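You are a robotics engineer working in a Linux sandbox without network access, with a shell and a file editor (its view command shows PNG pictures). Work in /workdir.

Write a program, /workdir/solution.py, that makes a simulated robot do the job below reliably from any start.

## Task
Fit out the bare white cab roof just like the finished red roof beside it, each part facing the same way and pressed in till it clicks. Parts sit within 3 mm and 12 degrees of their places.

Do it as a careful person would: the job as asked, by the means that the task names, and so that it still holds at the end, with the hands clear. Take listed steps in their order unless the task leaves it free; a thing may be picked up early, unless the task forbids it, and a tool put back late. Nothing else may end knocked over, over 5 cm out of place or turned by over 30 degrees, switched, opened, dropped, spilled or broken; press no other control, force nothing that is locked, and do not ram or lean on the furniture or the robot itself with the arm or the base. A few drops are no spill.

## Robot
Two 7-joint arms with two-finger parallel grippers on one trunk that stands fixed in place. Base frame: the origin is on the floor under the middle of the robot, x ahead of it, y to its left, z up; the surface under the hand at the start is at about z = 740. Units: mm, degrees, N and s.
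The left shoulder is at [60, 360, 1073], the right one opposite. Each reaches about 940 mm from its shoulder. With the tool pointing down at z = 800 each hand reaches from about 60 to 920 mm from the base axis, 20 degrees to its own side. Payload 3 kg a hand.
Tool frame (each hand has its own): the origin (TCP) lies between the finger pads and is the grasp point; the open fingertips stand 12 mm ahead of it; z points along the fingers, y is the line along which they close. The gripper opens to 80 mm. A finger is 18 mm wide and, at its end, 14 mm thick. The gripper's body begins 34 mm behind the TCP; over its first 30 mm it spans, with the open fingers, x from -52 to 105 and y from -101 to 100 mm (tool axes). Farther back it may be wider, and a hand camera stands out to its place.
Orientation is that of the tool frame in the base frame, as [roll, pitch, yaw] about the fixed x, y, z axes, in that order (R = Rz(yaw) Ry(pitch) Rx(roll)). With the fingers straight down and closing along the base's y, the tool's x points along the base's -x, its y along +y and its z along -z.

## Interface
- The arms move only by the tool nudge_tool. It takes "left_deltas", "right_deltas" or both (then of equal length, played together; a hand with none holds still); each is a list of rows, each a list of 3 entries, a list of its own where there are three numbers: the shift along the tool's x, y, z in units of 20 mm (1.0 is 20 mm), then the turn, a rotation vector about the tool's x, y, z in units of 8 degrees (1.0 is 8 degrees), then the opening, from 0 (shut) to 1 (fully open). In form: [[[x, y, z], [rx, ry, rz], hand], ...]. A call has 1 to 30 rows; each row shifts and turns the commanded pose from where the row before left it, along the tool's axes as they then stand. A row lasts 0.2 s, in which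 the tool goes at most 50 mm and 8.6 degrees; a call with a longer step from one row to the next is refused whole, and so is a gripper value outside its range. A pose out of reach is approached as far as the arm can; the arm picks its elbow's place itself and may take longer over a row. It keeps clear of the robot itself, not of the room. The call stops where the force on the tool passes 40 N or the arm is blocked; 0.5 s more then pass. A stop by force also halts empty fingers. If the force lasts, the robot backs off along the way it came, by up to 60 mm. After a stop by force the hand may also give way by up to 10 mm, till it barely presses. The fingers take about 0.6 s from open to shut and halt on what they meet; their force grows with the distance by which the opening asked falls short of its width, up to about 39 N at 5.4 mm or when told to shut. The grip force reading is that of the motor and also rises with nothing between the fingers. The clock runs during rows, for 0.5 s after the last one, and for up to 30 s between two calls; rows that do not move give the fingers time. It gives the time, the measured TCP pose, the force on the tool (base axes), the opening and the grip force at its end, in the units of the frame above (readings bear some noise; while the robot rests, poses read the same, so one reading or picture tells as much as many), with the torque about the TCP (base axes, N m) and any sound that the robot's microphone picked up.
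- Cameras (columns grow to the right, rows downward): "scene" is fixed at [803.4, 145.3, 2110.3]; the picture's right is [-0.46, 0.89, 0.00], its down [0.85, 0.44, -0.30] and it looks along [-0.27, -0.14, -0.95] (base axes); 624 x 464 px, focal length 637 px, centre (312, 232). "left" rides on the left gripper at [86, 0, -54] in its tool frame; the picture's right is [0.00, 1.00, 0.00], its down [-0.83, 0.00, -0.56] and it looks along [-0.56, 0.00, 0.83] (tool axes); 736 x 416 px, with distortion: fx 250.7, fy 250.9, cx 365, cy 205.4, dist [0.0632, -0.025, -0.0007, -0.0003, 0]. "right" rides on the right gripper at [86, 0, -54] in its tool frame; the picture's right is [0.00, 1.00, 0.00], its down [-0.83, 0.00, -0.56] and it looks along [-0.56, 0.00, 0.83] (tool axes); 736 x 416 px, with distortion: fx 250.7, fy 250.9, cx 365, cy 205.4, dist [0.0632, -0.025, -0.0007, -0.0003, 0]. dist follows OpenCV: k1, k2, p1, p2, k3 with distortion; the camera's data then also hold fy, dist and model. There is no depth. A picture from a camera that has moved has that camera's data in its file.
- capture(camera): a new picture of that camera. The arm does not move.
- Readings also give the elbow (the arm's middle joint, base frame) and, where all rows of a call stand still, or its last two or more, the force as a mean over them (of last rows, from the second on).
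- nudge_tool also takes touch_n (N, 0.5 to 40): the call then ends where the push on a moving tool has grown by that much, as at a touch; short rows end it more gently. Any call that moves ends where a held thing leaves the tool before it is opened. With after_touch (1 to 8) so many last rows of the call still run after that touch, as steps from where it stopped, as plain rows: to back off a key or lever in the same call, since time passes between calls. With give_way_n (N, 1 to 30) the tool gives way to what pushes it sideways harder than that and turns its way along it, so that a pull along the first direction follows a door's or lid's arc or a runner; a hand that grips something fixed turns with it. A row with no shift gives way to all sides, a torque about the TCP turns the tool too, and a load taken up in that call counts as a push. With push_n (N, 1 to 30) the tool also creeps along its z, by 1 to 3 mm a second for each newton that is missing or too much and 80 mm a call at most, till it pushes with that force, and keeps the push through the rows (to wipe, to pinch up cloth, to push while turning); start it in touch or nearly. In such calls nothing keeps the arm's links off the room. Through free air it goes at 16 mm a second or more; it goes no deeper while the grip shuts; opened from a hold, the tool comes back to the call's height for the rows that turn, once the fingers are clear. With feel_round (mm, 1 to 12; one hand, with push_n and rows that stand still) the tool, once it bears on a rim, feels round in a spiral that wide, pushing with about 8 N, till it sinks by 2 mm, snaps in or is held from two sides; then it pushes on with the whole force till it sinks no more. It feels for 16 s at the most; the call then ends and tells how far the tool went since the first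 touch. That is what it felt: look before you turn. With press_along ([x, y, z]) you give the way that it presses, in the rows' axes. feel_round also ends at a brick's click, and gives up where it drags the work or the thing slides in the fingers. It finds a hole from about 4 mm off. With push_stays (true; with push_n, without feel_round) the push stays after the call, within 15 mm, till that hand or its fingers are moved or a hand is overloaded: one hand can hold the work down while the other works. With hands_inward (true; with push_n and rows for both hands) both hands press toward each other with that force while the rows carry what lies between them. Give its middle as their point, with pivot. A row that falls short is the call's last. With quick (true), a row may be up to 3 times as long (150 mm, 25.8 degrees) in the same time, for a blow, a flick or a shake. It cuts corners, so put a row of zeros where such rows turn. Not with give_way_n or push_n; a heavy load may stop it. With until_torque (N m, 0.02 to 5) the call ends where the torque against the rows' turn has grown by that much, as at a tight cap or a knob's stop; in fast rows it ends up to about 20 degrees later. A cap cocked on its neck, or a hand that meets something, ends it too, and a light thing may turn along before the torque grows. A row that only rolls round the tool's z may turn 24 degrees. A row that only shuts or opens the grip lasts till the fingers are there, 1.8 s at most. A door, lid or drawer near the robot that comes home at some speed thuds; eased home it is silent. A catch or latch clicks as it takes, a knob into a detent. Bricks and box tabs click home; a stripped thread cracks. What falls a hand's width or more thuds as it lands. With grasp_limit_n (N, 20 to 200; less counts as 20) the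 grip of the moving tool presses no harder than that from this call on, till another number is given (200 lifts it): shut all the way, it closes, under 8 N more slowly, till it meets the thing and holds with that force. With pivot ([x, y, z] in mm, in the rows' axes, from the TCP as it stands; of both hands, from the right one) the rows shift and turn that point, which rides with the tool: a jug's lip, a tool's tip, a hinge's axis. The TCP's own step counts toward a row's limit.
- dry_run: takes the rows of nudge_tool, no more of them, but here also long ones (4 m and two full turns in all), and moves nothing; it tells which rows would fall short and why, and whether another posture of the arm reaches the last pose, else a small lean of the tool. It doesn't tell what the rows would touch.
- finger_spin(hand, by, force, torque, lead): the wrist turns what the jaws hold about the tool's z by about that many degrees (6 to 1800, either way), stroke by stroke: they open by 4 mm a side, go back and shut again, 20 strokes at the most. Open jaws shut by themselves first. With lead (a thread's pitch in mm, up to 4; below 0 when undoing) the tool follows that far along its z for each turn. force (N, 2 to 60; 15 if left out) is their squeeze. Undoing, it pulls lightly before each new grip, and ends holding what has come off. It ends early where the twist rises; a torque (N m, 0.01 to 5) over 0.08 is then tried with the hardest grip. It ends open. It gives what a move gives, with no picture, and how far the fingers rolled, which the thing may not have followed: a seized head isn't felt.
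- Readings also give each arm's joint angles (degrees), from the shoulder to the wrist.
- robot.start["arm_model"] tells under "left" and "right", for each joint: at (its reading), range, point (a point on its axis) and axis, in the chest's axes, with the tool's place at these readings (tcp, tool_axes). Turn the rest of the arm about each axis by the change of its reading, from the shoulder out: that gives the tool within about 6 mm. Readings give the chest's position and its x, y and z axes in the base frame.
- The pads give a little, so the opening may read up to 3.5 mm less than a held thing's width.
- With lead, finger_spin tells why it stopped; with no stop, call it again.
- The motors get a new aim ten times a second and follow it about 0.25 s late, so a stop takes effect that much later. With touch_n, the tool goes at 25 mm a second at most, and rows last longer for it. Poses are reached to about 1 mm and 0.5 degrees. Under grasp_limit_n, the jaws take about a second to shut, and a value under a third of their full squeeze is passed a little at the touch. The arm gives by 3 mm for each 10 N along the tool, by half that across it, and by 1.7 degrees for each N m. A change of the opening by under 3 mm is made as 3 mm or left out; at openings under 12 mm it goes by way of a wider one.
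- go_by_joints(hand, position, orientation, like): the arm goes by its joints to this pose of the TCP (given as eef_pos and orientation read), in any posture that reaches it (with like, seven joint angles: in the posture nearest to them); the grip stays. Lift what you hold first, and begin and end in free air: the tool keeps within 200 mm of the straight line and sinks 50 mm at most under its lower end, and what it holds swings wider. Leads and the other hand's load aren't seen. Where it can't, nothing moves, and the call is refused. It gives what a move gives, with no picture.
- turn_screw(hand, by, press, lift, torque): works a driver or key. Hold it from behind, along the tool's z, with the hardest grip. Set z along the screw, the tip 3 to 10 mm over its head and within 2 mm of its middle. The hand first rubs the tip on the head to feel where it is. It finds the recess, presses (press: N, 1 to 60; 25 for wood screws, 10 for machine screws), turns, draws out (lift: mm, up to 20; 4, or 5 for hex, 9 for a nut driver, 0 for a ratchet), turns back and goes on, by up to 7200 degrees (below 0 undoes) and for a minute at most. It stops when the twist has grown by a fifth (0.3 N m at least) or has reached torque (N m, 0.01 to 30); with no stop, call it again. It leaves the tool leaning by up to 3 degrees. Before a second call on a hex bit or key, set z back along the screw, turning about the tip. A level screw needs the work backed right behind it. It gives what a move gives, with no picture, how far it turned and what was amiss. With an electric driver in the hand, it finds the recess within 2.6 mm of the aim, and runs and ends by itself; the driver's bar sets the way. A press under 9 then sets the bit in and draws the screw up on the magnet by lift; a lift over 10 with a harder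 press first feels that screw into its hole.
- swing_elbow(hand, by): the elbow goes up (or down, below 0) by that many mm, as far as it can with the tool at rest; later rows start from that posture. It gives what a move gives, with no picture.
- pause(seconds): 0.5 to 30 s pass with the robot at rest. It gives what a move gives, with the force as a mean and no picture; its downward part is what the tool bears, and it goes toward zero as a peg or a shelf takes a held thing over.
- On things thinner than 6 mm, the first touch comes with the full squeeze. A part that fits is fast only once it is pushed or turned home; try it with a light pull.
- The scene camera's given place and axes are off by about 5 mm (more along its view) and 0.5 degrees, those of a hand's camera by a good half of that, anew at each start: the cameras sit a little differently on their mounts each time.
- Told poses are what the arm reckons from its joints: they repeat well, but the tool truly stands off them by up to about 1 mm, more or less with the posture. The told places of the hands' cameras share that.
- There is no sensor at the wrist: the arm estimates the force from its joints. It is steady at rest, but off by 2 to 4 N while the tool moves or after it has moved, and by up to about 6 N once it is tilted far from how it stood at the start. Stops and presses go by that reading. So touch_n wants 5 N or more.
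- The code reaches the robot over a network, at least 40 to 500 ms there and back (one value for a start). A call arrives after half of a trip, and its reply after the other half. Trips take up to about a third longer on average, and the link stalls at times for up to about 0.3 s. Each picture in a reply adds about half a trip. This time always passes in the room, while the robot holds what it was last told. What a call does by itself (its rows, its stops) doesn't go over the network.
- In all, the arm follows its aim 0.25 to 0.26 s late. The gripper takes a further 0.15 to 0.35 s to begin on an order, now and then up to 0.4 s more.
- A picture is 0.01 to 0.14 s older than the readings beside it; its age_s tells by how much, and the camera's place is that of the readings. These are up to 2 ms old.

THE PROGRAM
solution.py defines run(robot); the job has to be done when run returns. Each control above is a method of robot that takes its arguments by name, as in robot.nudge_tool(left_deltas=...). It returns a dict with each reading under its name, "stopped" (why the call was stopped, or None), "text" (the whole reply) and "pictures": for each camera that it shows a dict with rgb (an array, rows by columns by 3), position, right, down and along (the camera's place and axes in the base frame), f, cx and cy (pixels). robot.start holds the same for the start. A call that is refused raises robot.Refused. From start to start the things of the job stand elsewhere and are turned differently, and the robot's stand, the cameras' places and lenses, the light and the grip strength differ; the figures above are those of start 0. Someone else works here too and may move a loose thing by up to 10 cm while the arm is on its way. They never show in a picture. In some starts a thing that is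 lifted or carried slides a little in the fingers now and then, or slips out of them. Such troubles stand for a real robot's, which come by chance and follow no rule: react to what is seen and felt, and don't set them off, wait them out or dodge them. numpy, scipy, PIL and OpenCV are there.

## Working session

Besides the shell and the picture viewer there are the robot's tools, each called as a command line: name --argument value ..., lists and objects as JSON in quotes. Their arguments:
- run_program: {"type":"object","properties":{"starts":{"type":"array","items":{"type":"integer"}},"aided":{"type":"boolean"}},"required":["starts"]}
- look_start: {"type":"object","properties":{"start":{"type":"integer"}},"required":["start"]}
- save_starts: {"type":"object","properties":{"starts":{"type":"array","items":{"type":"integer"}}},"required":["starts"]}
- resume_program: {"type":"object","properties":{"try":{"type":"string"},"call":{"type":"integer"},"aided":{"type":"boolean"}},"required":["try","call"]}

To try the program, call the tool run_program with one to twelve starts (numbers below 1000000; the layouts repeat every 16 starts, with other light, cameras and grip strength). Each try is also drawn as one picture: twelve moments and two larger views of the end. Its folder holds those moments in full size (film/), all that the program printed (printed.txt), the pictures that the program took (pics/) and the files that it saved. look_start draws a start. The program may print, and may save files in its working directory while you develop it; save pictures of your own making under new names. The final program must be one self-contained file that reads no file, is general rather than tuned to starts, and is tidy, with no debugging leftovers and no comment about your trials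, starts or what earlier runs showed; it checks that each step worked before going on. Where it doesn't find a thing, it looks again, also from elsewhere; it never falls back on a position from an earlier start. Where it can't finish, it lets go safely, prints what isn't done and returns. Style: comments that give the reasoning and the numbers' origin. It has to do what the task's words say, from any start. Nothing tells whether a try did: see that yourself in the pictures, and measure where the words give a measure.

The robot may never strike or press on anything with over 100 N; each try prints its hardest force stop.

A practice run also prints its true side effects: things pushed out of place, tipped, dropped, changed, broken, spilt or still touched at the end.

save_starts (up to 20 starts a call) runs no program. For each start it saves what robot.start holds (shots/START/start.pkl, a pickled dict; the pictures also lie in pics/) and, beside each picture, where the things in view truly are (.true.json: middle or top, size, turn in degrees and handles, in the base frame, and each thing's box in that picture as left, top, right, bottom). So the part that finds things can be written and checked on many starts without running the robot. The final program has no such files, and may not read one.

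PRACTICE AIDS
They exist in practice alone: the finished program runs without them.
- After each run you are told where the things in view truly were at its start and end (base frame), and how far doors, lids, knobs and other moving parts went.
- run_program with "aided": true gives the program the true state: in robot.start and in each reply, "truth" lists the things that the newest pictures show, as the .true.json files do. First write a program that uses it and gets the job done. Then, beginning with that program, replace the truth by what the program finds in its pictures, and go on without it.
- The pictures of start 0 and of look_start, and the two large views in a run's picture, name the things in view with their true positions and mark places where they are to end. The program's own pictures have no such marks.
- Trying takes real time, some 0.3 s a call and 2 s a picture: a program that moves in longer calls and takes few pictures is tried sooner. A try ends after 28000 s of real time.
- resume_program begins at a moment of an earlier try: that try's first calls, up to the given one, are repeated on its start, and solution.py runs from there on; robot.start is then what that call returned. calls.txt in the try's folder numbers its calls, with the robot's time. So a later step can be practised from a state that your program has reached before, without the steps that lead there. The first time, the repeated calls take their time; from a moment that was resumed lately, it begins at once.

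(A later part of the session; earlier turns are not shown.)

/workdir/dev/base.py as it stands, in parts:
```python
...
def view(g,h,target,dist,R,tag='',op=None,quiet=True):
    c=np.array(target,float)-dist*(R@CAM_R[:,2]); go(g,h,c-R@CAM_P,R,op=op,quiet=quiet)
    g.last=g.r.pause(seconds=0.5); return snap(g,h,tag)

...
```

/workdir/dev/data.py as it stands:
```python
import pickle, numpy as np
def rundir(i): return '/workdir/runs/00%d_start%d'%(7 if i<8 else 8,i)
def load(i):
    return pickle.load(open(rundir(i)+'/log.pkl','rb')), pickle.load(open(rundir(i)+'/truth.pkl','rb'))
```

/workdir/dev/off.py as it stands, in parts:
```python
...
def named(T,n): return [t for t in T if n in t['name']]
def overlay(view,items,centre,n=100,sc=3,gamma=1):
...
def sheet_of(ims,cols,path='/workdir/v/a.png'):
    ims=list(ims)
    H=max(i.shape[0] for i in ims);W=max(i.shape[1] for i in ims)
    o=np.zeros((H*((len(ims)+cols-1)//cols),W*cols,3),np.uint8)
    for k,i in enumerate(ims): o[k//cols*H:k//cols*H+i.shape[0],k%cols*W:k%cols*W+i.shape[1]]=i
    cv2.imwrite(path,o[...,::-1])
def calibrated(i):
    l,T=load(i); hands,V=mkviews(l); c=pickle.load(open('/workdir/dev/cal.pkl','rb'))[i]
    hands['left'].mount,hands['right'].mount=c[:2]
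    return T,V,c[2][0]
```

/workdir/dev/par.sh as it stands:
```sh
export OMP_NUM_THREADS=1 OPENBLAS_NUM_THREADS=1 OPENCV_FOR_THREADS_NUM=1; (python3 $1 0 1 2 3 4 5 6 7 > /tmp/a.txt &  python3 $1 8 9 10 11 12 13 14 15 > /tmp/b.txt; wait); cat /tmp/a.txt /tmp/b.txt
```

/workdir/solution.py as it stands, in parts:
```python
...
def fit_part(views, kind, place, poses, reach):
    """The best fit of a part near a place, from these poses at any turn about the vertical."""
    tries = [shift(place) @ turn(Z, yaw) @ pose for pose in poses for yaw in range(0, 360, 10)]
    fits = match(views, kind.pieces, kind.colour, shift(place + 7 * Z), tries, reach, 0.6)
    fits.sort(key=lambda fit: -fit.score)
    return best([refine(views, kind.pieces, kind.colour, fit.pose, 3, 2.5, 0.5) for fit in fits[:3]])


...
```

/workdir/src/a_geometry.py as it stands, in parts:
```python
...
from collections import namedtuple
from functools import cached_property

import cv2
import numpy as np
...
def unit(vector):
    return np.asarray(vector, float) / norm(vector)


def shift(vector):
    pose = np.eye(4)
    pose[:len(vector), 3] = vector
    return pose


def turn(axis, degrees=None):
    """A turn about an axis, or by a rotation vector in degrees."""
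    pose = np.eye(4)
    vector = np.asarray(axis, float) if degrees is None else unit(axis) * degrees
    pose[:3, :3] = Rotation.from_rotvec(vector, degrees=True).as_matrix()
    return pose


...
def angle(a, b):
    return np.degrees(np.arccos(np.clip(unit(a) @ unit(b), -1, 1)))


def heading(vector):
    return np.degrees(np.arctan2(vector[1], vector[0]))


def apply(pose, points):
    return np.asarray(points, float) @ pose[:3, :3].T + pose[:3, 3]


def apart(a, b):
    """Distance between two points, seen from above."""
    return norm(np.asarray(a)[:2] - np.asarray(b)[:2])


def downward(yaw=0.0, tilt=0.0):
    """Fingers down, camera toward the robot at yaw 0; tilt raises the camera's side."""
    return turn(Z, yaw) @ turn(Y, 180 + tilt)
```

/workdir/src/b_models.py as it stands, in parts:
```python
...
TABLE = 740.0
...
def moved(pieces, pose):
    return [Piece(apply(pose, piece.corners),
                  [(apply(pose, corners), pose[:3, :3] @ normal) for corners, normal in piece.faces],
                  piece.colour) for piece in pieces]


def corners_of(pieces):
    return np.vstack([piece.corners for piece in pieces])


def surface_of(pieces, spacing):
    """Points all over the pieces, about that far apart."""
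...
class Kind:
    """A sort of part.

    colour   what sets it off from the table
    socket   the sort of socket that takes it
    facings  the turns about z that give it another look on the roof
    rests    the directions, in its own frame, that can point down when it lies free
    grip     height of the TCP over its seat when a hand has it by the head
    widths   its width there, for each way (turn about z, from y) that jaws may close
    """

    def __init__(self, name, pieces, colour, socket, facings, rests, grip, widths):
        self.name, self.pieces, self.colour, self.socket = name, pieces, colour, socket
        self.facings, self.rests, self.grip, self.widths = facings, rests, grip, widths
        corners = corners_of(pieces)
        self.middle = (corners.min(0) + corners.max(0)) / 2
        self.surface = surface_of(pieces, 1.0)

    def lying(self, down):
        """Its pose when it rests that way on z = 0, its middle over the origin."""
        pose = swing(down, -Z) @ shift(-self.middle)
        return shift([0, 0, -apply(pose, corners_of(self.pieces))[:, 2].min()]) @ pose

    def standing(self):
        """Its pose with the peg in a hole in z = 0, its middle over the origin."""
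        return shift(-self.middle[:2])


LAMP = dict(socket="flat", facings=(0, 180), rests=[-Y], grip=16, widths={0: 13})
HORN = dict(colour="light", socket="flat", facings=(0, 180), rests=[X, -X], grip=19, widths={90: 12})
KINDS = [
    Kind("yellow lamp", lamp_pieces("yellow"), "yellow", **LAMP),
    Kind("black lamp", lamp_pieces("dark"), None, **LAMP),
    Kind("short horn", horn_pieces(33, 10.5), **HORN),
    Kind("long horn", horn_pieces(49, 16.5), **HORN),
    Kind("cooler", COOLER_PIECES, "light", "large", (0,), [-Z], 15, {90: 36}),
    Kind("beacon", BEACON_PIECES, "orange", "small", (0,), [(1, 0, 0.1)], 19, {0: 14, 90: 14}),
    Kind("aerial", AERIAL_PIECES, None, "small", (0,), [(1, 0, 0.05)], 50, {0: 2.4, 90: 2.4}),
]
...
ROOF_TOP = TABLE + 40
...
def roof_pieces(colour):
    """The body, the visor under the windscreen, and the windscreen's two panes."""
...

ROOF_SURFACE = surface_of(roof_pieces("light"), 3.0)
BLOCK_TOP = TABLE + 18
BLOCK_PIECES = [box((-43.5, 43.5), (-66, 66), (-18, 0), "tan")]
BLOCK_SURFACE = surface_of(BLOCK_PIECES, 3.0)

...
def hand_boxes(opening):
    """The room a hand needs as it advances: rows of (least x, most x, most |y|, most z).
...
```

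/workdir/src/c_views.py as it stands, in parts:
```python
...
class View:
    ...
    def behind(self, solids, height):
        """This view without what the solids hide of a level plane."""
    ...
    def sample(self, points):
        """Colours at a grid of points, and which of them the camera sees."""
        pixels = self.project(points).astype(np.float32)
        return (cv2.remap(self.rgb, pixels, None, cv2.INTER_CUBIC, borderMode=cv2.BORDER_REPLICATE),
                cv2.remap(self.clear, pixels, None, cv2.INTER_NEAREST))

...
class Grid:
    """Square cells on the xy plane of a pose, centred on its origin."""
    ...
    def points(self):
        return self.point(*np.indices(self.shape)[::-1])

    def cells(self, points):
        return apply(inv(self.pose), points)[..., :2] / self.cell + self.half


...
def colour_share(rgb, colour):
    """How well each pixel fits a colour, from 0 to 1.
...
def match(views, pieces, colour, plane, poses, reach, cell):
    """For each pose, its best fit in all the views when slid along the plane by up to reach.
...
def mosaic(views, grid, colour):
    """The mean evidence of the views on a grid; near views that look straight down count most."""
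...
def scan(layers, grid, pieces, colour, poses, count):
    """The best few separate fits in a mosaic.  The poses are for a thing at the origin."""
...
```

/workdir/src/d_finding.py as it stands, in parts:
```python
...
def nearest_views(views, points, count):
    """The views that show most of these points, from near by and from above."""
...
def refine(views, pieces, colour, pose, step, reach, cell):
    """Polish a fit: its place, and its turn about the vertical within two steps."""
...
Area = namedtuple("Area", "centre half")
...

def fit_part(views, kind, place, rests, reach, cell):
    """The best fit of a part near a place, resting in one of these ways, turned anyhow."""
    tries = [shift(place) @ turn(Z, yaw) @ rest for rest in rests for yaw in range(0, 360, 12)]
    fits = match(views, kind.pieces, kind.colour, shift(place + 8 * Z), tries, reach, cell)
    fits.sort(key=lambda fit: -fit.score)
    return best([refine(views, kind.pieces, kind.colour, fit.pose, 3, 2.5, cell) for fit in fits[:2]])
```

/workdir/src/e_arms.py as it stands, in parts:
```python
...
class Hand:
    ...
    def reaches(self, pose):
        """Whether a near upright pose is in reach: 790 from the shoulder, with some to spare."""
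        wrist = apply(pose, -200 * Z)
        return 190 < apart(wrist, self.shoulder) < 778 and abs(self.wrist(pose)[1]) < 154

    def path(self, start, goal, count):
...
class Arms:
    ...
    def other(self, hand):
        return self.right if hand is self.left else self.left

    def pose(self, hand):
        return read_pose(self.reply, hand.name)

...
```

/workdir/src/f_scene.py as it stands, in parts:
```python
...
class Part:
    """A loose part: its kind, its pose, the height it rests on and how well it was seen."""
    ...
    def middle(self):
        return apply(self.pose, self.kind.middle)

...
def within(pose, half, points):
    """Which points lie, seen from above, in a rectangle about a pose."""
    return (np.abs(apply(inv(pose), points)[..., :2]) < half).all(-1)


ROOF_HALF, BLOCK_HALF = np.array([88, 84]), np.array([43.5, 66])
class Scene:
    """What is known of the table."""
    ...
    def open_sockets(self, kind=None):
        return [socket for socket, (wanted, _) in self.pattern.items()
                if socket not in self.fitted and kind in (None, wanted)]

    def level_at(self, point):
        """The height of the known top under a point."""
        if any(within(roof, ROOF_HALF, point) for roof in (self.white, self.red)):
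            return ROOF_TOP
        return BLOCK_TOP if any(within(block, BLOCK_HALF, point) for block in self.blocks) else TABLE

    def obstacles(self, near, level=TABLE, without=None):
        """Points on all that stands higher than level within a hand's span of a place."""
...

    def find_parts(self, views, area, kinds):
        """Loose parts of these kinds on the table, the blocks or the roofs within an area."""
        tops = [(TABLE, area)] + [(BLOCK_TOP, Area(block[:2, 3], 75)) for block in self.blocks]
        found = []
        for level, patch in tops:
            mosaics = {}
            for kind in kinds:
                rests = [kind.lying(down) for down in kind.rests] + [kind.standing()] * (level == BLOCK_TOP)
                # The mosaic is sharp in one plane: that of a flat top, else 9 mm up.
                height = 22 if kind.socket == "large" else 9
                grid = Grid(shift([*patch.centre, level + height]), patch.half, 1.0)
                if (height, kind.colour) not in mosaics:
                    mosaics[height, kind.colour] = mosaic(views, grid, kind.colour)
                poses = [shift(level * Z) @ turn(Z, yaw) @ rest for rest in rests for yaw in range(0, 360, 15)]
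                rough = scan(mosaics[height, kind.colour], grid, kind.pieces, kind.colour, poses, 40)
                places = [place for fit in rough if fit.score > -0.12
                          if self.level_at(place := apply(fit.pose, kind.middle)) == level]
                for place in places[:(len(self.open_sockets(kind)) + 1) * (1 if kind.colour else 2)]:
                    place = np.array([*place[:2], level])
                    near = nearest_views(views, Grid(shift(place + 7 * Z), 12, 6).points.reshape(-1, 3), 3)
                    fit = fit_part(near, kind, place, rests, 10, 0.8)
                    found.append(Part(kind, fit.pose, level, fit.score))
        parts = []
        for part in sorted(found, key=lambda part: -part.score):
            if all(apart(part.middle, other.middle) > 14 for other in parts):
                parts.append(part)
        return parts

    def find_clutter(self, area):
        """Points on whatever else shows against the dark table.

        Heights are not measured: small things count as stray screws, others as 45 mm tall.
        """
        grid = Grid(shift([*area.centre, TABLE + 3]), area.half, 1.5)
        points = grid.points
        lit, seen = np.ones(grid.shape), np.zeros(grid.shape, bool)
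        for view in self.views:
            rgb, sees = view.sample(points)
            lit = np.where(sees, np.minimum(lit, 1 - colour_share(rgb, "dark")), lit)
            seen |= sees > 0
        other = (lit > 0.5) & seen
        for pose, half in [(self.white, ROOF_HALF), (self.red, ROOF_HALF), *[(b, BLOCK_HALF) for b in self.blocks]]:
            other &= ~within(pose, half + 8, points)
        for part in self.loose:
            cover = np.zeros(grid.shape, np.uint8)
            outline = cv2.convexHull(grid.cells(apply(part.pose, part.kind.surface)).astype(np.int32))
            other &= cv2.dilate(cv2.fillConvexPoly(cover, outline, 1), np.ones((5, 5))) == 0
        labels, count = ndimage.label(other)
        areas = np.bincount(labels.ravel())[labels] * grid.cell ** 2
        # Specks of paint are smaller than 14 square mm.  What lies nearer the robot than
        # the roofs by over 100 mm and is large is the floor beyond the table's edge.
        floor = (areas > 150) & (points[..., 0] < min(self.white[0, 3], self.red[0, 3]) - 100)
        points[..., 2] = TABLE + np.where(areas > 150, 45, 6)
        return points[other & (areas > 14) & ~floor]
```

View /workdir/v/a.png

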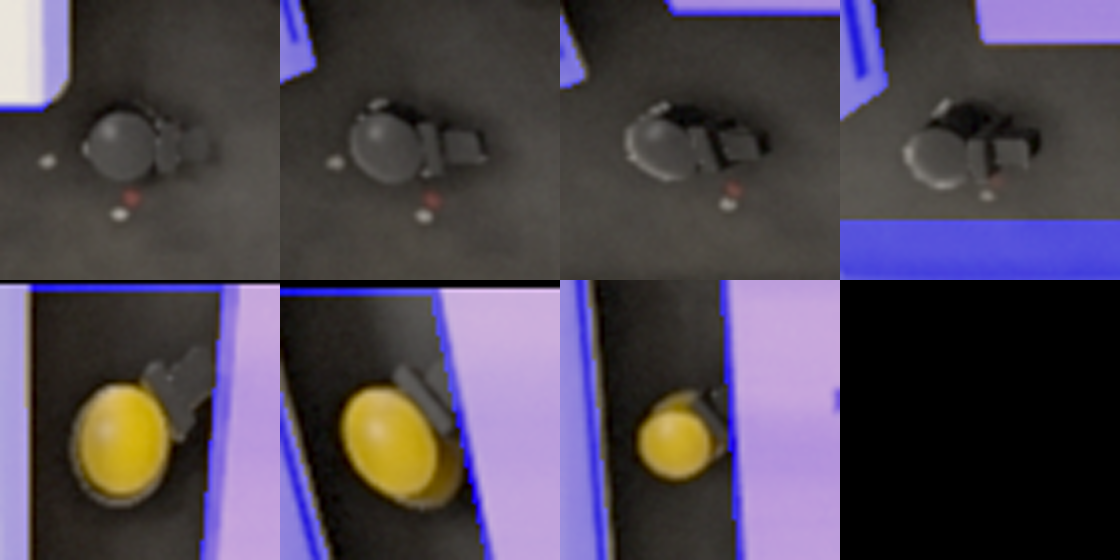

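```bash
cd /workdir; python3 - <<'EOF'
p='src/f_scene.py'; s=open(p).read()
a=s.index("    def find_parts"); b=s.index("    def find_clutter")
s=s[:a]+'''    def unhidden(self, views, level):
        """The views without what roofs and blocks hide of parts that rest on a level."""
        solids = [apply(roof, ROOF_SURFACE[::5]) for roof in (self.white, self.red)]
        solids += [apply(block, BLOCK_SURFACE[::3]) for block in self.blocks]
        return [view.behind(solids, level + 9) for view in views]

    def find_parts(self, views, area, kinds):
        """Loose parts of these kinds on the table, the blocks or the roofs within an area."""
        tops = [(TABLE, area)] + [(BLOCK_TOP, Area(block[:2, 3], 75)) for block in self.blocks]
        found = []
        for level, patch in tops:
            mosaics, shown = {}, self.unhidden(views, level)
            for kind in kinds:
                rests = [kind.lying(down) for down in kind.rests] + [kind.standing()] * (level == BLOCK_TOP)
                colour = kind.colour or ("lit" if level == TABLE else None)
                # The mosaic is sharp in one plane: that of a flat top, else 9 mm up.
                height = 22 if kind.socket == "large" else 9
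                grid = Grid(shift([*patch.centre, level + height]), patch.half, 1.0)
                if (height, colour) not in mosaics:
                    mosaics[height, colour] = mosaic(shown, grid, colour)
                poses = [shift(level * Z) @ turn(Z, yaw) @ rest for rest in rests for yaw in range(0, 360, 15)]
                rough = scan(mosaics[height, colour], grid, kind.pieces, colour, poses, 40)
                places = [(place, fit.score) for fit in rough if fit.score > -0.12
                          if self.level_at(place := apply(fit.pose, kind.middle)) == level]
                for place, sc in places[:(len(self.open_sockets(kind)) + 1) * (1 if kind.colour else 3)]:
                    place = np.array([*place[:2], level])
                    near = nearest_views(shown, Grid(shift(place + 7 * Z), 12, 6).points.reshape(-1, 3), 3)
                    fit = fit_part(near, kind, colour, place, rests, 10, 0.8)
                    found.append(Part(kind, fit.pose, level, fit.score)); found[-1].sc=sc
        parts = []
        for part in sorted(found, key=lambda part: -part.score):
            if all(apart(part.middle, other.middle) > 14 for other in parts):
                parts.append(part)
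        return parts

'''+s[b:]
open(p,'w').write(s)
p='src/d_finding.py'; s=open(p).read()
s=s.replace("def fit_part(views, kind, place","def fit_part(views, kind, colour, place").replace("match(views, kind.pieces, kind.colour, shift(place + 8","match(views, kind.pieces, colour, shift(place + 8").replace("refine(views, kind.pieces, kind.colour, fit.pose","refine(views, kind.pieces, colour, fit.pose")
open(p,'w').write(s)
EOF
cat >> dev/off.py <<'EOF'

KN={k.name:k for k in KINDS}
def scene_of(i):
    T,V,roof=calibrated(i); S=Scene(); S.views=[v for v in V if v.tag=='survey']; S.white=roof
    d=pickle.load(open('/workdir/dev/scene%d.pkl'%i,'rb'))
    S.red,S.blocks=d['red'],d['blocks']; S.pattern={s:(KN[k],f) for s,(k,f) in d['pattern'].items()}
    S.loose=[Part(KN[k],*r) for k,*r in d['loose']]; S.clutter=d['clutter']
    return T,V,S
def save_scene(i,S):
    pickle.dump(dict(white=S.white,red=S.red,blocks=S.blocks,clutter=S.clutter,pattern={s:(k.name,f) for s,(k,f) in S.pattern.items()},loose=[(p.kind.name,p.pose,p.level,p.score) for p in S.loose]),open('/workdir/dev/scene%d.pkl'%i,'wb'))
def tname(k): return {'ye':'spot lamp','bl':'spot lamp','sh':'short','lo':'long','co':'cooler','be':'beacon','ae':'aerial'}[k.name[:2]]
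EOF
cat > dev/p12.py <<'EOF'
exec(open('/workdir/dev/off.py').read())
for i in map(int,sys.argv[1:]):
    T,V,S=scene_of(i); t0=time.time(); S.loose=[]
    area=Area(S.white[:2,3],(270,420)); P=S.find_parts(S.views,area,KINDS); s=''
    for k in KINDS:
        s+=' | '+k.name[:2]+' '+' '.join('%.0f%s%s(%.0f)'%(100*p.score,'*' if min(apart(t['centre'],p.middle) for t in named(T,tname(k)))<5 else '','u' if p.upright else '',100*p.sc) for p in P if p.kind is k and p.score>.05)
        S.loose+=[p for p in P if p.kind is k][:len(S.open_sockets(k))]
    print(i,s,'%.0fs'%(time.time()-t0),flush=True); save_scene(i,S)
EOF
timeout 570 bash dev/par.sh dev/p12.py
```

```text
0  | ye 57*(55) 48*(56) | bl 31*(27) 27*(25) 18(21) 16(20) 15(20) 15(20) 15(20) 11(20) | sh 37*(42) | lo 33*(20) 7(15) | co 56*u(29) | be 71*u(37) 49*(39) | ae 44(48) 38*u(38) 32(42) 32(44) 32(35) 31(41) 20(34) 30s
1  | ye 57*(53) 52*(48) | bl 41*(28) 38*(28) 16(19) 15(21) 15(18) 14(21) 12(20) | sh 25(38) | lo 49*(50) | co 57*u(50) | be 57*(44) 56*(52) | ae 43(53) 34(38) 31(35) 29(35) 27(33) 17(42) 26s
2  | ye 46*(46) 34*(45) | bl 48*(28) 40*(30) 18(21) 14(24) 13(23) 11(22) 10(21) 8(22) | sh 32*(30) | lo 35*(42) 7(17) | co 58*u(48) | be 51*(47) 48*(35) | ae 46(48) 41*u(34) 40(40) 35(41) 33(42) 29(38) 28(37) 11(36) 30s
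3  | ye 52*(54) 49*(48) | bl 33*(26) 30*(28) 16(19) 15(19) 14(19) 14(20) 13(18) 13(20) 9(18) 9u(15) | sh 39*(32) | lo 40*(24) | co 57*u(47) | be 57*(47) 53*(38) | ae 44(50) 32(43) 31(34) 31(33) 22(40) 20(33) 25s
4  | ye 56*(54) 53*(47) | bl 33*(26) 31*(27) 16(19) 14(20) 13(19) 13(20) 11(18) 8(19) | sh 48*(45) | lo 9*(25) | co 59*u(40) | be 57*(41) 51*(39) | ae 42*u(34) 40(43) 32(39) 31(34) 30(37) 25(34) 19(38) 25s
5  | ye 49*(52) 49*(49) | bl 36*(26) 25*(23) 15(20) 14(19) 14(19) 13(19) 13(22) 8u(17) | sh 43*(42) | lo 41*(46) | co 59*u(56) | be 45*(40) 37*(31) | ae 47(53) 32(36) 32(32) 32(31) 27(35) 25s
6  | ye 55*(48) 43*(45) | bl 39*(33) 35*(28) 22(22) 19(20) 18(20) 18(20) 17(21) 13(20) | sh 37*(28) | lo 37*(25) 6(16) | co 51*u(54) | be 59*(45) 38*(33) | ae 42(47) 40*u(36) 35(36) 35(37) 34(34) 31(39) 30(36) 28(37) 31s
7  | ye 52*(57) 31*(37) | bl 38*(33) 32*(30) 18(19) 16(28) 15(30) 14(21) 13(23) 12(21) | sh 10(26) | lo 39*(26) 10(17) | co 60*u(52) | be 53*(40) 40*(34) | ae 42(52) 37*u(40) 35(35) 34(39) 31(38) 31(35) 28(35) 28s
8  | ye 48*(49) 40*(43) | bl 39*(39) 32*(25) 18(20) 18(19) 14(19) 13(19) 10(19) 8(19) | sh 28*(31) | lo 11(18) 10(19) | co 47*u(32) | be 54*(48) 34*(37) | ae 39(42) 35*u(34) 35(39) 32(37) 31(36) 31(37) 24(34) 32s
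9  | ye 45*(42) 26*(33) | bl 35*(30) 34*(30) 20(21) 18(21) 18(22) 14(20) 13(20) 12(21) 12(20) | sh 40*(36) | lo 41*(38) | co 45*u(47) | be 53*(38) 41*(40) | ae 45(49) 34(38) 33(42) 32(40) 29*u(34) 28(38) 18(40) 28s
10  | ye 51*(52) 50(52) | bl 32*(26) 31*(27) 20(20) 15(22) 14(19) 13(20) 11(19) 9(20) | sh 44*(49) | lo 40*(25) | co 50*u(49) | be 55*(30) 48*(36) | ae 40(42) 34*u(33) 32(35) 31(34) 31(35) 27(33) 16(32) 26s
11  | ye 62*(50) 53*(45) | bl 48*(36) 47*(32) 20(20) 15(21) 13(20) 13(20) 6(22) | sh 43*(53) | lo 44*(39) | co 49*u(49) | be 59*(36) 50*(39) | ae 39(32) 38(34) 36(36) 33(38) 31(53) 31*u(34) 28(39) 24(43) 12(38) 32s
12  | ye 57*(56) 55*(51) | bl 42*(35) 42*(31) 20(19) 18(19) 16(19) 15(20) 15(22) 12(21) 9(20) | sh 18*u(10) | lo 27(38) 6(20) | co 58*u(37) | be 54*(35) 40*(43) | ae 49(53) 34*u(35) 30(39) 28(36) 25(36) 25(41) 22(35) 28s
13  | ye 52*(48) 45*(50) | bl 52*(32) 40*(34) 20(22) 16(20) 16(24) 14(21) | sh 34*(37) | lo 40*(29) | co 51*u(32) | be 62*(47) 62*(50) | ae 39(47) 36(36) 33*u(29) 33(35) 32(40) 29(45) 16(35) 28s
14  | ye 52*(55) 38(53) | bl 45*(40) 43*(36) 21(27) 21(24) 20(24) 16(26) 13(24) 11(23) | sh 45*(31) | lo 56*(60) 14(22) | co 43*u(44) | be 54*(39) 54*(47) | ae 52(59) 40(51) 40(41) 35(40) 34*u(41) 34(47) 33(48) 28s
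15  | ye 59*(56) 47*(46) | bl 41*(31) 38*(28) 23(25) 18(22) 15(22) 12(22) 12(21) 6(22) | sh 32*(33) | lo 42*(37) 6(14) | co 53*u(47) | be 52*(44) 47*(36) | ae 39(41) 37(30) 34(42) 34(30) 33(44) 33(43) 32(44) 27(41) 29s
```

```bash
cd /workdir; cat > dev/p14.py <<'EOF'
exec(open('/workdir/dev/off.py').read())
ims=[]
for i,nm in((1,'short'),(4,'long'),(7,'short'),(8,'long'),(12,'long')):
    T,V,S=scene_of(i); W=S.unhidden(S.views,740); ts=named(T,nm); c=ts[0]['centre']; print(i,[t['centre'] for t in ts])
    p=[p for p in S.loose if nm in p.kind.name][0]; print(p.middle,p.level)
    near=nearest_views(W,Grid(shift(c),12,6).points.reshape(-1,3),3)
    for v in near:
        ims.append(overlay(v,[],c,80,3,.7))
    ims+=[ims[-1]*0]*(3-len(near))
    ims.append(overlay(near[0],[(p.kind.pieces,p.pose)],c,80,3,.7))
sheet_of(ims,4)
EOF
python3 dev/p14.py
```

```text
1 [[469.0, 9.0, 747.0]]
[467.39  -5.28 747.  ] 740.0
4 [[586.0, -190.0, 747.0]]
[ 586.2  -190.69  747.  ] 740.0
7 [[559.0, -198.0, 747.0]]
[ 572.23 -196.14  747.  ] 740.0
8 [[504.0, -168.0, 747.0]]
[593.64  95.3  747.  ] 740.0
12 [[609.0, -234.0, 747.0]]
[ 609.89 -220.56  747.  ] 740.0
```

View /workdir/v/a.png

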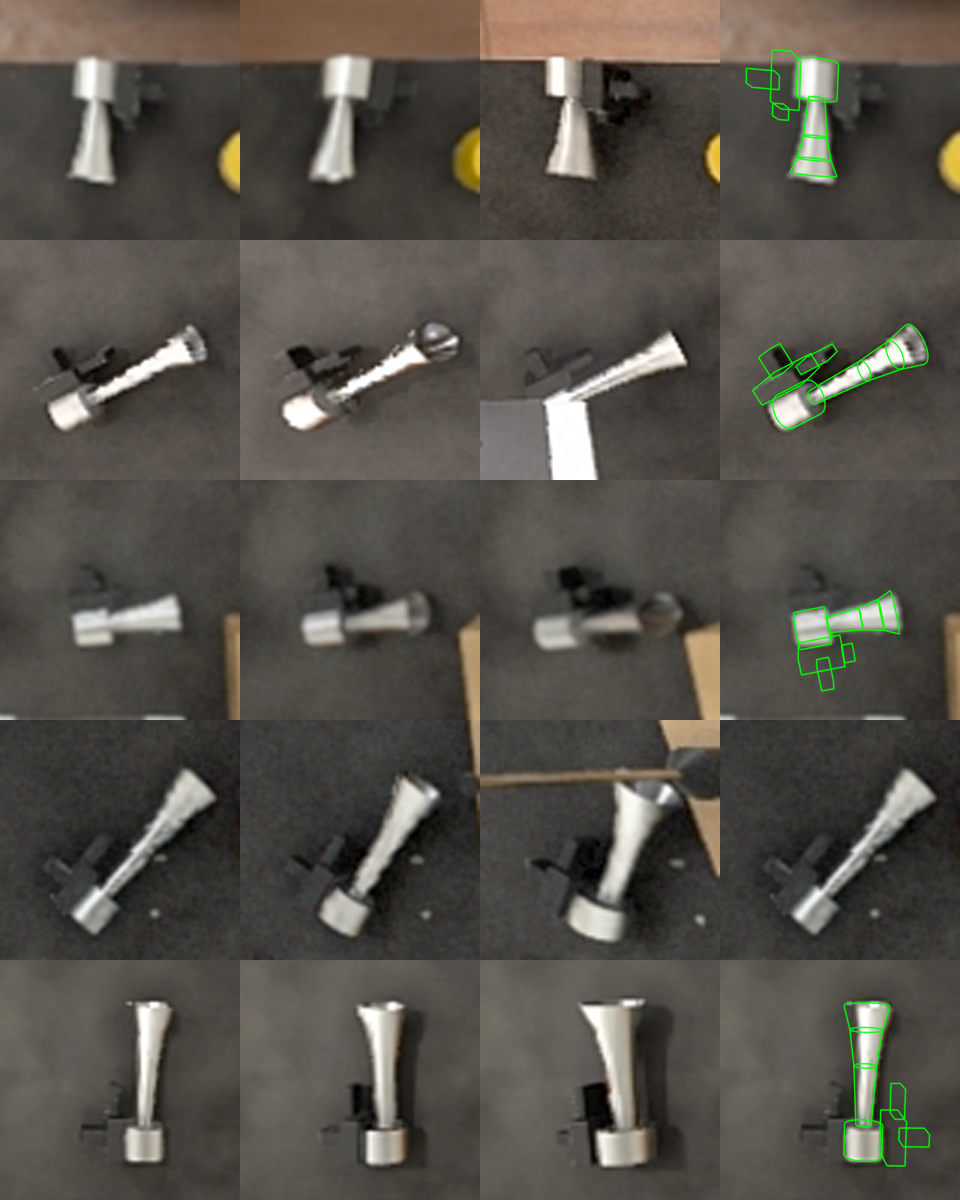

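```bash
cd /workdir; python3 - <<'EOF'
p='src/b_models.py'; s=open(p).read()
a=s.index("    def standing(self)"); b=s.index("LAMP = dict")
s=s[:a]+'''    def placings(self, holes, fallen):
        """The poses to try for it at the origin, in turns that move its ends by 3.5 mm."""
        rests = [self.lying(down) for down in self.rests + self.falls * fallen]
        rests += [shift(-self.middle[:2])] * holes
        poses = []
        for rest in rests:
            radius = norm(apply(rest, self.surface)[:, :2], axis=1).max()
            is_round = self.socket == "small" and abs(rest[2, 2]) > 0.99
            yaws = np.linspace(0, 360, 1 if is_round else int(2 * np.pi * radius / 3.5), endpoint=False)
            poses += [turn(Z, yaw) @ rest for yaw in yaws]
        return poses


'''+s[b:]
s=s.replace('''    rests    the directions, in its own frame, that can point down when it lies free
''','''    rests    the directions, in its own frame, that point down when it is laid out
    falls    further such directions after a fall
''')
s=s.replace("facings, rests, grip, widths):","facings, rests, falls, grip, widths):").replace("self.facings, self.rests, self.grip, self.widths = facings, rests, grip, widths","self.facings, self.rests, self.falls = facings, rests, falls\n        self.grip, self.widths = grip, widths")
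s=s.replace("rests=[-Y], grip","rests=[-Y], falls=[], grip").replace("rests=[X, -X], grip","rests=[X, -X], falls=[], grip").replace("[-Z], 15,","[-Z], [], 15,").replace("[(1, 0, 0.1)], 19","[(1, 0, 0.1)], [], 19").replace("[(1, 0, 0.05)], 50","[], [(1, 0, 0.05)], 50")
open(p,'w').write(s)
p='src/d_finding.py'; s=open(p).read()
s=s.replace('''place, rests, reach, cell):
    """The best fit of a part near a place, resting in one of these ways, turned anyhow."""
    tries = [shift(place) @ turn(Z, yaw) @ rest for rest in rests for yaw in range(0, 360, 12)]
''','''place, placings, reach, cell):
    """The best fit of a part near a place, in one of these poses."""
    tries = [shift(place) @ pose for pose in placings]
''').replace("for fit in fits[:2]])","for fit in fits[:3]])")
open(p,'w').write(s)
p='src/f_scene.py'; s=open(p).read()
s=s.replace("def find_parts(self, views, area, kinds):","def find_parts(self, views, area, kinds, fallen=False):")
s=s.replace('''                rests = [kind.lying(down) for down in kind.rests] + [kind.standing()] * (level == BLOCK_TOP)
''','''                placings = kind.placings(level == BLOCK_TOP, fallen)
                if not placings:
                    continue
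''')
s=s.replace("poses = [shift(level * Z) @ turn(Z, yaw) @ rest for rest in rests for yaw in range(0, 360, 15)]","poses = [shift(level * Z) @ pose for pose in placings]").replace("place, rests, 10, 0.8)","place, placings, 16, 0.8)")
open(p,'w').write(s)
EOF
timeout 570 bash dev/par.sh dev/p12.py
```

```text
0  | ye 57*(54) 48*(54) | bl 32*(29) 28*(23) 18(21) 16(19) 15(20) 15(20) 14(20) | sh 36*(43) 6(9) | lo 33*(37) 8(15) | co 56*u(42) | be 71*u(37) 52*(23) | ae 37*u(37) 30s
1  | ye 57*(54) 52*(50) | bl 44*(30) 41*(29) 15(18) 15(19) 15(21) 15(19) 14(17) 14(21) 12(20) | sh 43*(48) | lo 50*(46) | co 57*u(52) | be 57*(41) 56*(52) | ae 38*u(29) 29s
2  | ye 46*(47) 34*(47) | bl 47*(28) 40*(34) 15(23) 14(24) 11(22) 11(22) 10(22) | sh 31*(31) | lo 35*(41) 8(17) | co 59*u(47) | be 51*(44) 48*(35) | ae 41*u(32) 31s
3  | ye 52*(52) 49*(49) | bl 33*(27) 31*(29) 17(19) 16(19) 14(18) 14(20) 14(18) 12(20) 9(18) | sh 39*(30) | lo 41*(44) 11(20) | co 57*u(53) | be 57*(44) 53*(41) | ae 42*u(29) 27s
4  | ye 55*(52) 53*(47) | bl 34*(25) 32*(28) 16(18) 15(18) 14(20) 14(18) 10(19) 9(18) | sh 48*(43) | lo 10*(28) 7(16) | co 61*u(52) | be 55*(42) 51*(39) | ae 41*u(33) 28s
5  | ye 49*(52) 49*(45) | bl 36*(25) 25*(22) 20(23) 15(21) 14(19) 13(22) | sh 45*(40) | lo 41*(39) 10(17) | co 59*u(56) | be 45*(41) 37*(37) | ae 43*u(35) 27s
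6  | ye 55*(50) 44*(44) | bl 40*(35) 34*(28) 19(20) 17(21) 17(20) 15(20) 13(21) | sh 36*(28) | lo 37*(40) 6(16) | co 51*u(47) | be 59*(45) 39*(36) | ae 40*u(36) 25s
7  | ye 52*(56) 30*(37) | bl 38*(31) 33*(31) 15(27) 15(30) 15(21) 13(22) 13(24) 12(22) | sh 18*(34) | lo 40*(42) 10(17) | co 61*u(54) | be 53*(45) 40*(35) | ae 37*u(39) 26s
8  | ye 47*(48) 40*(43) | bl 40*(40) 32*(26) 18(19) 14(20) 13(19) 13(19) 8(19) | sh 28*(31) | lo 26*(28) 11(19) | co 47*u(42) | be 54*(48) 34*(38) | ae 35*u(33) 31s
9  | ye 46*(43) 26*(33) | bl 35*(30) 34*(29) 20(21) 18(22) 15(22) 13(21) 13(20) 12(20) 9(20) | sh 40*(33) | lo 42*(39) | co 45*u(55) | be 53*(39) 41*(39) | ae 29*u(33) 29s
10  | ye 51*(52) 50(50) | bl 32*(26) 31*(23) 20(20) 14(22) 14(19) 12(18) 11(19) 9(18) 8(19) | sh 44*(50) | lo 40*(35) 7(15) | co 50*u(49) | be 54*(33) 48*(39) | ae 33*u(32) 30s
11  | ye 63*(54) 53*(45) | bl 48*(32) 48*(40) 19(21) 18(21) 15(22) 13(20) 7(23) | sh 44*(47) | lo 44*(45) | co 49*u(51) | be 59*(43) 51*(37) | ae 30*u(32) 27s
12  | ye 57*(59) 55*(53) | bl 43*(30) 42*(36) 16(19) 16(19) 15(22) 14(19) 9(20) | sh 18*u(7) | lo 34*(38) 6(20) | co 59*u(51) | be 54*(20) 40*(39) | ae 34*u(34) 30s
13  | ye 52*(51) 44*(47) | bl 51*(36) 40*(33) 20(22) 17(24) 16(20) 15(24) | sh 35*(32) | lo 40*(41) | co 51*u(51) | be 63*(48) 62*(49) | ae 32*u(28) 27s
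14  | ye 53*(55) 39(54) | bl 45*(39) 43*(38) 21(26) 21(23) 20(24) 16(27) 14(25) 11(23) | sh 45*(40) | lo 56*(53) 15(22) | co 43*u(50) | be 54*(41) 53*(48) | ae 34*u(39) 25s
15  | ye 59*(57) 47*(46) | bl 40*(31) 37*(28) 23(24) 17(22) 17(21) 15(22) 12(22) 6(22) | sh 32*(38) | lo 42*(42) 7(14) | co 54*u(52) | be 51*(40) 48*(17) | ae 37*u(38) 22s
```

```bash
cd /workdir
python3 - <<'EOF'
p='/workdir/src/b_models.py'; s=open(p).read()
s=s.replace('surface_of(roof_pieces("light"), 3.0)','surface_of(roof_pieces("light"), 2.0)').replace("surface_of(BLOCK_PIECES, 3.0)","surface_of(BLOCK_PIECES, 2.0)").replace("[], [(1, 0, 0.05)], 50","[], [(1, 0, 0.05)], 47")
open(p,'w').write(s)
p='/workdir/src/f_scene.py'; s=open(p).read()
s=s.replace("ROOF_SURFACE[::5]","ROOF_SURFACE[::11]").replace("BLOCK_SURFACE[::3]","BLOCK_SURFACE[::7]").replace("others as 45 mm tall","others as 35 mm tall").replace("areas > 150, 45, 6","areas > 150, 35, 6")
s=s.replace("places = [(place, fit.score) for","places = [place for").replace("for place, sc in places","for place in places").replace("; found[-1].sc=sc","")
open(p,'w').write(s)
p='/workdir/src/e_arms.py'; s=open(p).read()
s=s.replace('''        """Whether a near upright pose is in reach: 790 from the shoulder, with some to spare."""
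        wrist = apply(pose, -200 * Z)
        return 190 < apart(wrist, self.shoulder) < 778 and abs(self.wrist(pose)[1]) < 154
''','''        """Whether a near upright pose is in reach and well away from the other hand's home.

        The wrist gets 790 from the shoulder; some of that and of the last joint is spared.
        """
        wrist = apply(pose, -200 * Z)
        return (190 < apart(wrist, self.shoulder) < 778 and wrist[1] * self.side > -240
                and abs(self.wrist(pose)[1]) < 154)
''')
open(p,'w').write(s)
EOF
cat > src/g_plans.py <<'EOF'
# --------------------------------------------------------------------- plans

AMPLE = 4.0  # air round the fingers beyond which more gains nothing; fits are good to 1.5
SOLE = 1.3  # the fingertips stay this far over the top that a part rests on

Grasp = namedtuple("Grasp", "tool opening width room")
Fitting = namedtuple("Fitting", "picker grasp fitter hold socket room")
Moving = namedtuple("Moving", "picker grasp pose level room")


def clearance(tool, opening, points):
    """The air between the points and a hand that advances to this pose; negative if they meet."""
    x, y, z = apply(inv(tool), points).T[..., None]
    least, most, half, front = hand_boxes(opening).T
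    return np.max([least - x, x - most, abs(y) - half, z - front], 0).min(initial=50)


def lowest(tool, opening):
    """The height of a hand's lowest corner."""
    return min(apply(tool, (x, side * half, front))[2]
               for *xs, half, front in hand_boxes(opening) for x in xs for side in (-1, 1))


def opened(tool, width, points):
    """The grasp with the widest jaws that have ample room, else with the narrowest safe ones."""
    for spare in (12, 9, 6):
        # Openings under 12 are reached by way of a wider one.
        opening = max(width + spare, 13)
        room = clearance(tool, opening, points)
        if room >= AMPLE:
            break
    return Grasp(tool, opening, width, min(room, AMPLE))


def head_holds(kind):
    """Each way to hold a part from above by its head: its pose in the tool frame, its width."""
    return [(inv(shift(kind.grip * Z) @ downward(way + flip)), width)
            for way, width in kind.widths.items() for flip in (0, 180)]


def peg_grasp(part, points):
    """From above on the last 6 mm of a lying part's peg, the camera turned away from its head."""
    outward = unit(-part.pose[:3, 2] * (1, 1, 0))
    body = apply(part.pose, corners_of(part.kind.pieces[1:]))
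    # A finger is 18 wide and stays 2 mm off the foot.
    tcp = part.pose[:3, 3] + outward * (((body - part.pose[:3, 3]) @ outward).max() + 11)
    tool = shift([*tcp[:2], part.level + 12 + SOLE]) @ downward(heading(-outward))
    across = apply(inv(tool) @ part.pose, part.kind.pieces[0].corners)[:, 1]
    return opened(tool, np.ptp(across), points)


def pinches(part, points):
    """Grasps anywhere on a part, to lift it out of a place too tight for the others."""
    surface = apply(part.pose, part.kind.surface)
    for yaw, tilt, along, lift in product(range(0, 360, 10), (0, -15, 15, -30, 30), (0, -5, 5, -10, 10), (0, 3)):
        tool = shift(part.middle) @ turn(Z, yaw) @ shift(along * X) @ downward(0, tilt)
        tool = shift((part.level + SOLE + lift - lowest(tool, 20)) * Z) @ tool
        local = apply(inv(tool), surface)
        between = local[(abs(local[:, 0]) < 9) & (abs(local[:, 2] - 3) < 9)]
        if len(between) < 100:
            continue
        ends = between[:, 1].min(), between[:, 1].max()
        contacts = [between[abs(between[:, 1] - end) < 0.4][:, [0, 2]] for end in ends]
        # Contacts that do not face each other spin the part, and at a pad's rim they slip off.
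        facing = norm(contacts[0][:, None] - contacts[1], axis=-1).min() < 2
        inside = all(((abs(contact - (0, 3)) < 7.2).all(1)).any() for contact in contacts)
        if facing and inside and np.ptp(ends) < 60:
            grasp = opened(tool @ shift(np.mean(ends) * Y), np.ptp(ends), points)
            yield grasp._replace(room=grasp.room - 0.02 * abs(tilt) - 0.1 * lift - 0.03 * abs(along))


class Planner:
    """Chooses hands and grasps that reach and that touch nothing else."""

    def __init__(self, scene, hands):
        self.scene, self.hands = scene, hands

    def insertions(self, part):
        """Each (hand, hold, socket, room) that can press this part into the white roof."""
        options = []
        for socket in self.scene.open_sockets(part.kind):
            seat = self.scene.seat(self.scene.white, socket)
            points = self.scene.obstacles(seat[:3, 3], ROOF_TOP, part)
            for hold in head_holds(part.kind):
                tool = seat @ inv(hold[0])
                room = opened(tool, hold[1], points).room
                options += [(hand, hold, socket, room) for hand in self.hands if hand.reaches(tool)]
        return options

    def fitting(self, part, insertions, without):
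        """The roomiest way to take a part straight to its socket, or None."""
        points = self.scene.obstacles(part.middle, part.level, without)
        by_peg = None if part.upright else peg_grasp(part, points)
        plans = []
        for fitter, hold, socket, room in insertions:
            picker = fitter if part.upright else self.hands[fitter is self.hands[0]]
            grasp = by_peg or opened(part.pose @ inv(hold[0]), hold[1], points)
            if picker.reaches(grasp.tool):
                plans.append(Fitting(picker, grasp, fitter, hold, socket, min(room, grasp.room)))

        def merit(plan):
            # Among equals, the arms that stretch least.
            seat = apply(self.scene.white, plan.socket[0])
            stretch = max(apart(plan.picker.shoulder, part.middle), apart(plan.fitter.shoulder, seat))
            return plan.room - stretch / 1000

        return max(plans, key=merit, default=None)

    def stagings(self, part, hand, grasp):
        """Each way for a hand to put a part down, turned anyhow, on a free spot of a block."""
        for spot, yaw in product(self.scene.free_spots(part), range(0, 360, 20)):
            carry = shift(spot) @ turn(Z, yaw) @ shift([*-part.middle[:2], -part.level])
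            tool = carry @ grasp.tool
            if hand.reaches(tool):
                room = clearance(tool, grasp.opening, self.scene.obstacles(spot, spot[2], part))
                yield Moving(hand, grasp, carry @ part.pose, spot[2], min(room, AMPLE))

    def moving(self, part, insertions):
        """The roomiest way to move a part to where it can be fitted from, or None."""
        points = self.scene.obstacles(part.middle, part.level, part)
        grasps = sorted(pinches(part, points), key=lambda grasp: -grasp.room)
        plans = []
        for hand in self.hands:
            for grasp in [grasp for grasp in grasps if hand.reaches(grasp.tool)][:1]:
                for plan in self.stagings(part, hand, grasp):
                    then = self.fitting(Part(part.kind, plan.pose, plan.level, 1), insertions, part)
                    if then and min(plan.room, then.room) > AMPLE / 2:
                        plans.append((grasp.room + plan.room + then.room, plan._replace(room=grasp.room)))
        return max(plans, key=lambda item: item[0], default=(0, None))[1]

    def plan(self, part):
        """Fit a part at once where there is room for that, else move it first if that is easier."""
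        insertions = self.insertions(part)
        direct = self.fitting(part, insertions, part)
        if direct and direct.room > AMPLE / 2:
            return direct
        return max(filter(None, [direct, self.moving(part, insertions)]), key=lambda plan: plan.room, default=None)


EOF
python3 - <<'EOF'
p='/workdir/src/a_geometry.py'; s=open(p).read()
s=s.replace("from functools import cached_property\n","from functools import cached_property\nfrom itertools import product\n"); open(p,'w').write(s)
p='/workdir/src/f_scene.py'; s=open(p).read()
s=s.replace('''    def unhidden(''','''    def free_spots(self, part):
        """Places on the blocks' middle lines that show plain wood all round a part's middle."""
        for block, along in product(self.blocks, (0, -40, 40)):
            patch = Grid(block @ shift(along * Y), 12, 2)
            rgb, seen = nearest_views(self.views, patch.points.reshape(-1, 3), 1)[0].sample(patch.points)
            others = [other.middle for other in self.loose if other is not part]
            if (colour_share(rgb, "tan") * seen).mean() > 0.9 and all(
                    apart(other, patch.pose[:3, 3]) > 45 for other in others):
                yield patch.pose[:3, 3]

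    def unhidden(''')
open(p,'w').write(s)
EOF
cat > dev/p15.py <<'EOF'
exec(open('/workdir/dev/off.py').read())
st={h+k:v for h in('left','right') for k,v in(('_eef_pos',[500,0,1000]),('_orientation',[180,0,180]),('_gripper_width',80))}
for i in map(int,sys.argv[1:]):
    T,V,S=scene_of(i); t0=time.time(); S.clutter=S.find_clutter(Area(S.white[:2,3],(270,420))); save_scene(i,S)
    H=(Hand('left',st),Hand('right',st)); P=Planner(S,H); s='spots %d '%len(list(S.free_spots(None)))
    for p in S.loose:
        if p.upright and p.kind.socket=='small': p.pose=shift(p.pose[:3,3])@turn(Z,heading([b for b in S.blocks if within(b,BLOCK_HALF,p.middle)][0][:3,0]))
    for _ in range(30):
        if not S.loose: break
        p=min(S.loose,key=lambda p:(p.failures,p.kind.name=='aerial',apart(p.middle,S.white[:3,3])))
        pl=P.plan(p)
        if pl is None or pl.room<1.5-1.5*p.failures:
            s+=' %s:%s'%(p.kind.name[:2],'NONE' if pl is None else 'wait(%.1f)'%pl.room); p.failures+=1
            if p.failures>3: S.loose.remove(p)
        elif isinstance(pl,Fitting):
            s+=' %s:%s%s%s'%(p.kind.name[:2],pl.picker.name[0],pl.fitter.name[0],'' if pl.room>=4 else '(%.1f)'%pl.room); S.loose.remove(p); S.fitted.add(pl.socket)
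        else:
            s+=' %s:MOVE%s(%.1f w%.0f t%.0f)'%(p.kind.name[:2],pl.picker.name[0],pl.room,pl.grasp.width,angle(pl.grasp.tool[:3,2],-Z)); p.pose,p.level=pl.pose,pl.level
    print(i,s,'%.0fs'%(time.time()-t0),flush=True)
EOF
timeout 570 bash dev/par.sh dev/p15.py
```

```text
0 spots 3  bl:MOVEl(3.7 w30 t0) ye:MOVEl(3.7 w29 t0) co:rr sh:rl bl:rl be:ll ye:lr ye:lr bl:MOVEl(3.7 w29 t0) bl:rl lo:MOVEr(4.0 w50 t0) lo:lr be:lr ae:rr 17s
1 spots 4  bl:rl ye:MOVEl(3.7 w30 t0) bl:wait(0.4) sh:lr ye:rl ye:lr be:MOVEl(2.9 w25 t15) be:rl be:MOVEl(4.0 w16 t0) be:rl lo:wait(-1.0) co:rr ae:ll bl:wait(-8.7) lo:MOVEl(3.1 w49 t15) lo:rl(4.0) bl:wait(-8.7) bl:wait(-8.7) 51s
2 spots 5  ye:wait(0.2) bl:lr be:rl co:rr bl:rl ye:lr sh:MOVEr(4.0 w38 t0) sh:rl be:lr lo:MOVEr(4.0 w52 t0) lo:rl ae:ll ye:MOVEl(0.2 w17 t15) ye:rl(2.4) 20s
3 spots 5  bl:rl ye:lr(3.7) ye:rl be:lr be:lr sh:MOVEr(4.0 w26 t0) sh:rl lo:MOVEr(4.0 w52 t0) lo:rl co:rr bl:lr ae:rr 13s
4 spots 5  ye:lr ye:lr bl:lr co:ll(3.9) be:MOVEl(4.0 w31 t0) be:lr be:wait(0.3) sh:rl bl:MOVEl(3.7 w30 t15) bl:lr lo:rl ae:rr be:MOVEl(0.3 w25 t0) be:rl 20s
5 spots 5  ye:lr ye:MOVEl(3.7 w17 t0) ye:lr bl:MOVEl(3.7 w30 t0) bl:lr co:ll be:wait(0.4) be:MOVEl(4.0 w31 t0) be:lr sh:rl lo:MOVEl(4.0 w49 t0) lo:lr bl:MOVEl(3.3 w23 t15) bl:lr ae:rr be:MOVEl(0.4 w17 t0) be:lr(3.0) 43s
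6 spots 5  bl:rl sh:MOVEl(4.0 w34 t0) bl:rl sh:rl be:lr ye:lr ye:lr be:MOVEl(2.0 w17 t0) be:rl lo:lr co:rr ae:rr 15s
7 spots 5  ye:wait(-2.1) be:rl lo:rl be:wait(0.8) co:ll bl:MOVEl(3.6 w17 t0) bl:lr ye:MOVEl(3.7 w30 t0) ye:lr bl:MOVEl(3.7 w30 t0) bl:lr sh:rl ae:rr ye:wait(-2.5) be:wait(-2.6) ye:wait(-2.5) be:wait(-2.6) ye:MOVEl(-2.5 w22 t30) be:MOVEl(-2.6 w31 t15) be:rl(3.0) ye:rl(2.4) 62s
8 spots 5  sh:MOVEl(4.0 w26 t0) bl:MOVEl(3.6 w30 t0) ye:wait(-8.5) ye:wait(-1.7) bl:lr sh:lr bl:lr be:MOVEl(4.0 w31 t0) be:lr be:MOVEl(3.6 w31 t0) be:lr lo:rl co:MOVEl(4.0 w57 t0) co:ll ae:rr ye:MOVEr(3.6 w17 t0) ye:MOVEl(3.7 w17 t0) ye:rl(2.4) ye:rl(1.8) 56s
9 spots 5  bl:MOVEl(3.7 w29 t0) be:rl(3.1) ye:MOVEl(3.7 w17 t0) sh:rl be:wait(-16.5) ye:wait(1.1) bl:rl ye:lr bl:MOVEl(3.7 w30 t15) bl:lr lo:MOVEr(4.0 w15 t0) lo:rl co:rr(3.0) ae:MOVEr(4.0 w12 t0) ae:ll be:MOVEl(4.0 w31 t0) ye:MOVEl(3.6 w30 t0) be:rl(3.0) ye:lr(2.4) 42s
10 spots 4  bl:rl bl:MOVEl(3.7 w29 t0) bl:rl ye:MOVEl(3.7 w17 t0) ye:rl be:wait(-1.4) be:MOVEl(3.4 w17 t15) be:rl ye:rl lo:rl sh:rl co:rr ae:ll be:wait(-1.4) be:MOVEl(-1.4 w31 t30) be:rl(3.0) 39s
11 spots 5  bl:lr be:MOVEl(3.9 w24 t0) ye:lr(2.2) sh:MOVEr(3.9 w33 t0) sh:rl be:MOVEl(4.0 w16 t0) be:rl be:lr lo:rl bl:lr ye:lr co:rr ae:rr 11s
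12 spots 4  ye:lr bl:lr be:MOVEl(4.0 w16 t0) be:lr sh:rr(3.0) be:wait(-4.7) ye:MOVEl(3.7 w29 t0) ye:lr bl:rl lo:rl co:rr ae:rr be:wait(-4.7) be:wait(-4.7) be:wait(-4.7) 37s
13 spots 4  ye:rl ye:lr be:rl bl:lr be:MOVEl(3.2 w24 t0) be:lr lo:rl sh:MOVEl(3.9 w34 t0) sh:lr bl:lr co:rr ae:rr 14s
14 spots 5  bl:lr lo:lr be:MOVEl(3.4 w14 t0) be:lr ye:lr be:rl ye:MOVEl(3.7 w17 t0) ye:lr(2.4) bl:lr sh:MOVEl(4.0 w24 t0) sh:lr co:rr ae:rr 18s
15 spots 5  sh:lr bl:lr ye:lr ye:MOVEl(3.7 w30 t0) ye:lr bl:lr be:wait(0.2) be:MOVEl(3.6 w31 t15) be:rl lo:rl co:MOVEr(4.0 w57 t0) co:rr ae:rr be:MOVEl(0.2 w17 t0) be:rl(3.0) 28s
```

```bash
cd /workdir; cat > dev/p16.py <<'EOF'
exec(open('/workdir/dev/off.py').read())
ims=[]
for i in map(int,sys.argv[1:]):
    T,V,S=scene_of(i)
    g=Grid(shift(S.white[:3,3]*[1,1,0]+[0,60,749])@turn(Z,90),(380,190),.8)
    W=S.unhidden(S.views,740); tot=0;ws=1e-9
    for v in W:
        rgb,seen=v.sample(g.points); w=seen*(200/norm(g.points-v.eye,axis=-1))**12; tot=tot+rgb*w[...,None]; ws=ws+w
    im=np.ascontiguousarray((255*(tot/ws[...,None]/255)**.7).astype(np.uint8))
    def poly(pts,c,fill=False):
        h=(cv2.convexHull(g.cells(pts).astype(np.float32))*16).astype(np.int32)
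        cv2.fillConvexPoly(im,h,c,cv2.LINE_AA,4) if fill else cv2.polylines(im,[h],True,c,1,cv2.LINE_AA,4)
    for r,c in((S.white,(230,230,230)),(S.red,(200,40,40))):
        for pc in moved(roof_pieces('red')[:2],r)[::-1]: poly(pc.corners,c,True)
    for b in S.blocks: poly(apply(b,corners_of(BLOCK_PIECES)),(200,160,110),True)
    for p in S.loose:
        for pc in moved(p.kind.pieces,p.pose): poly(pc.corners,(0,255,0))
    for c in g.cells(S.clutter)[::7].astype(int): cv2.circle(im,tuple(c),0,(0,100,255) if 1 else 0,1)
    im=np.ascontiguousarray(im[::-1]); cv2.putText(im,str(i),(5,25),0,1,(255,255,0),2); ims.append(im)
sheet_of(ims,2)
EOF
python3 dev/p16.py 1 7 8 12 10 5
```

```text
(no output)
```

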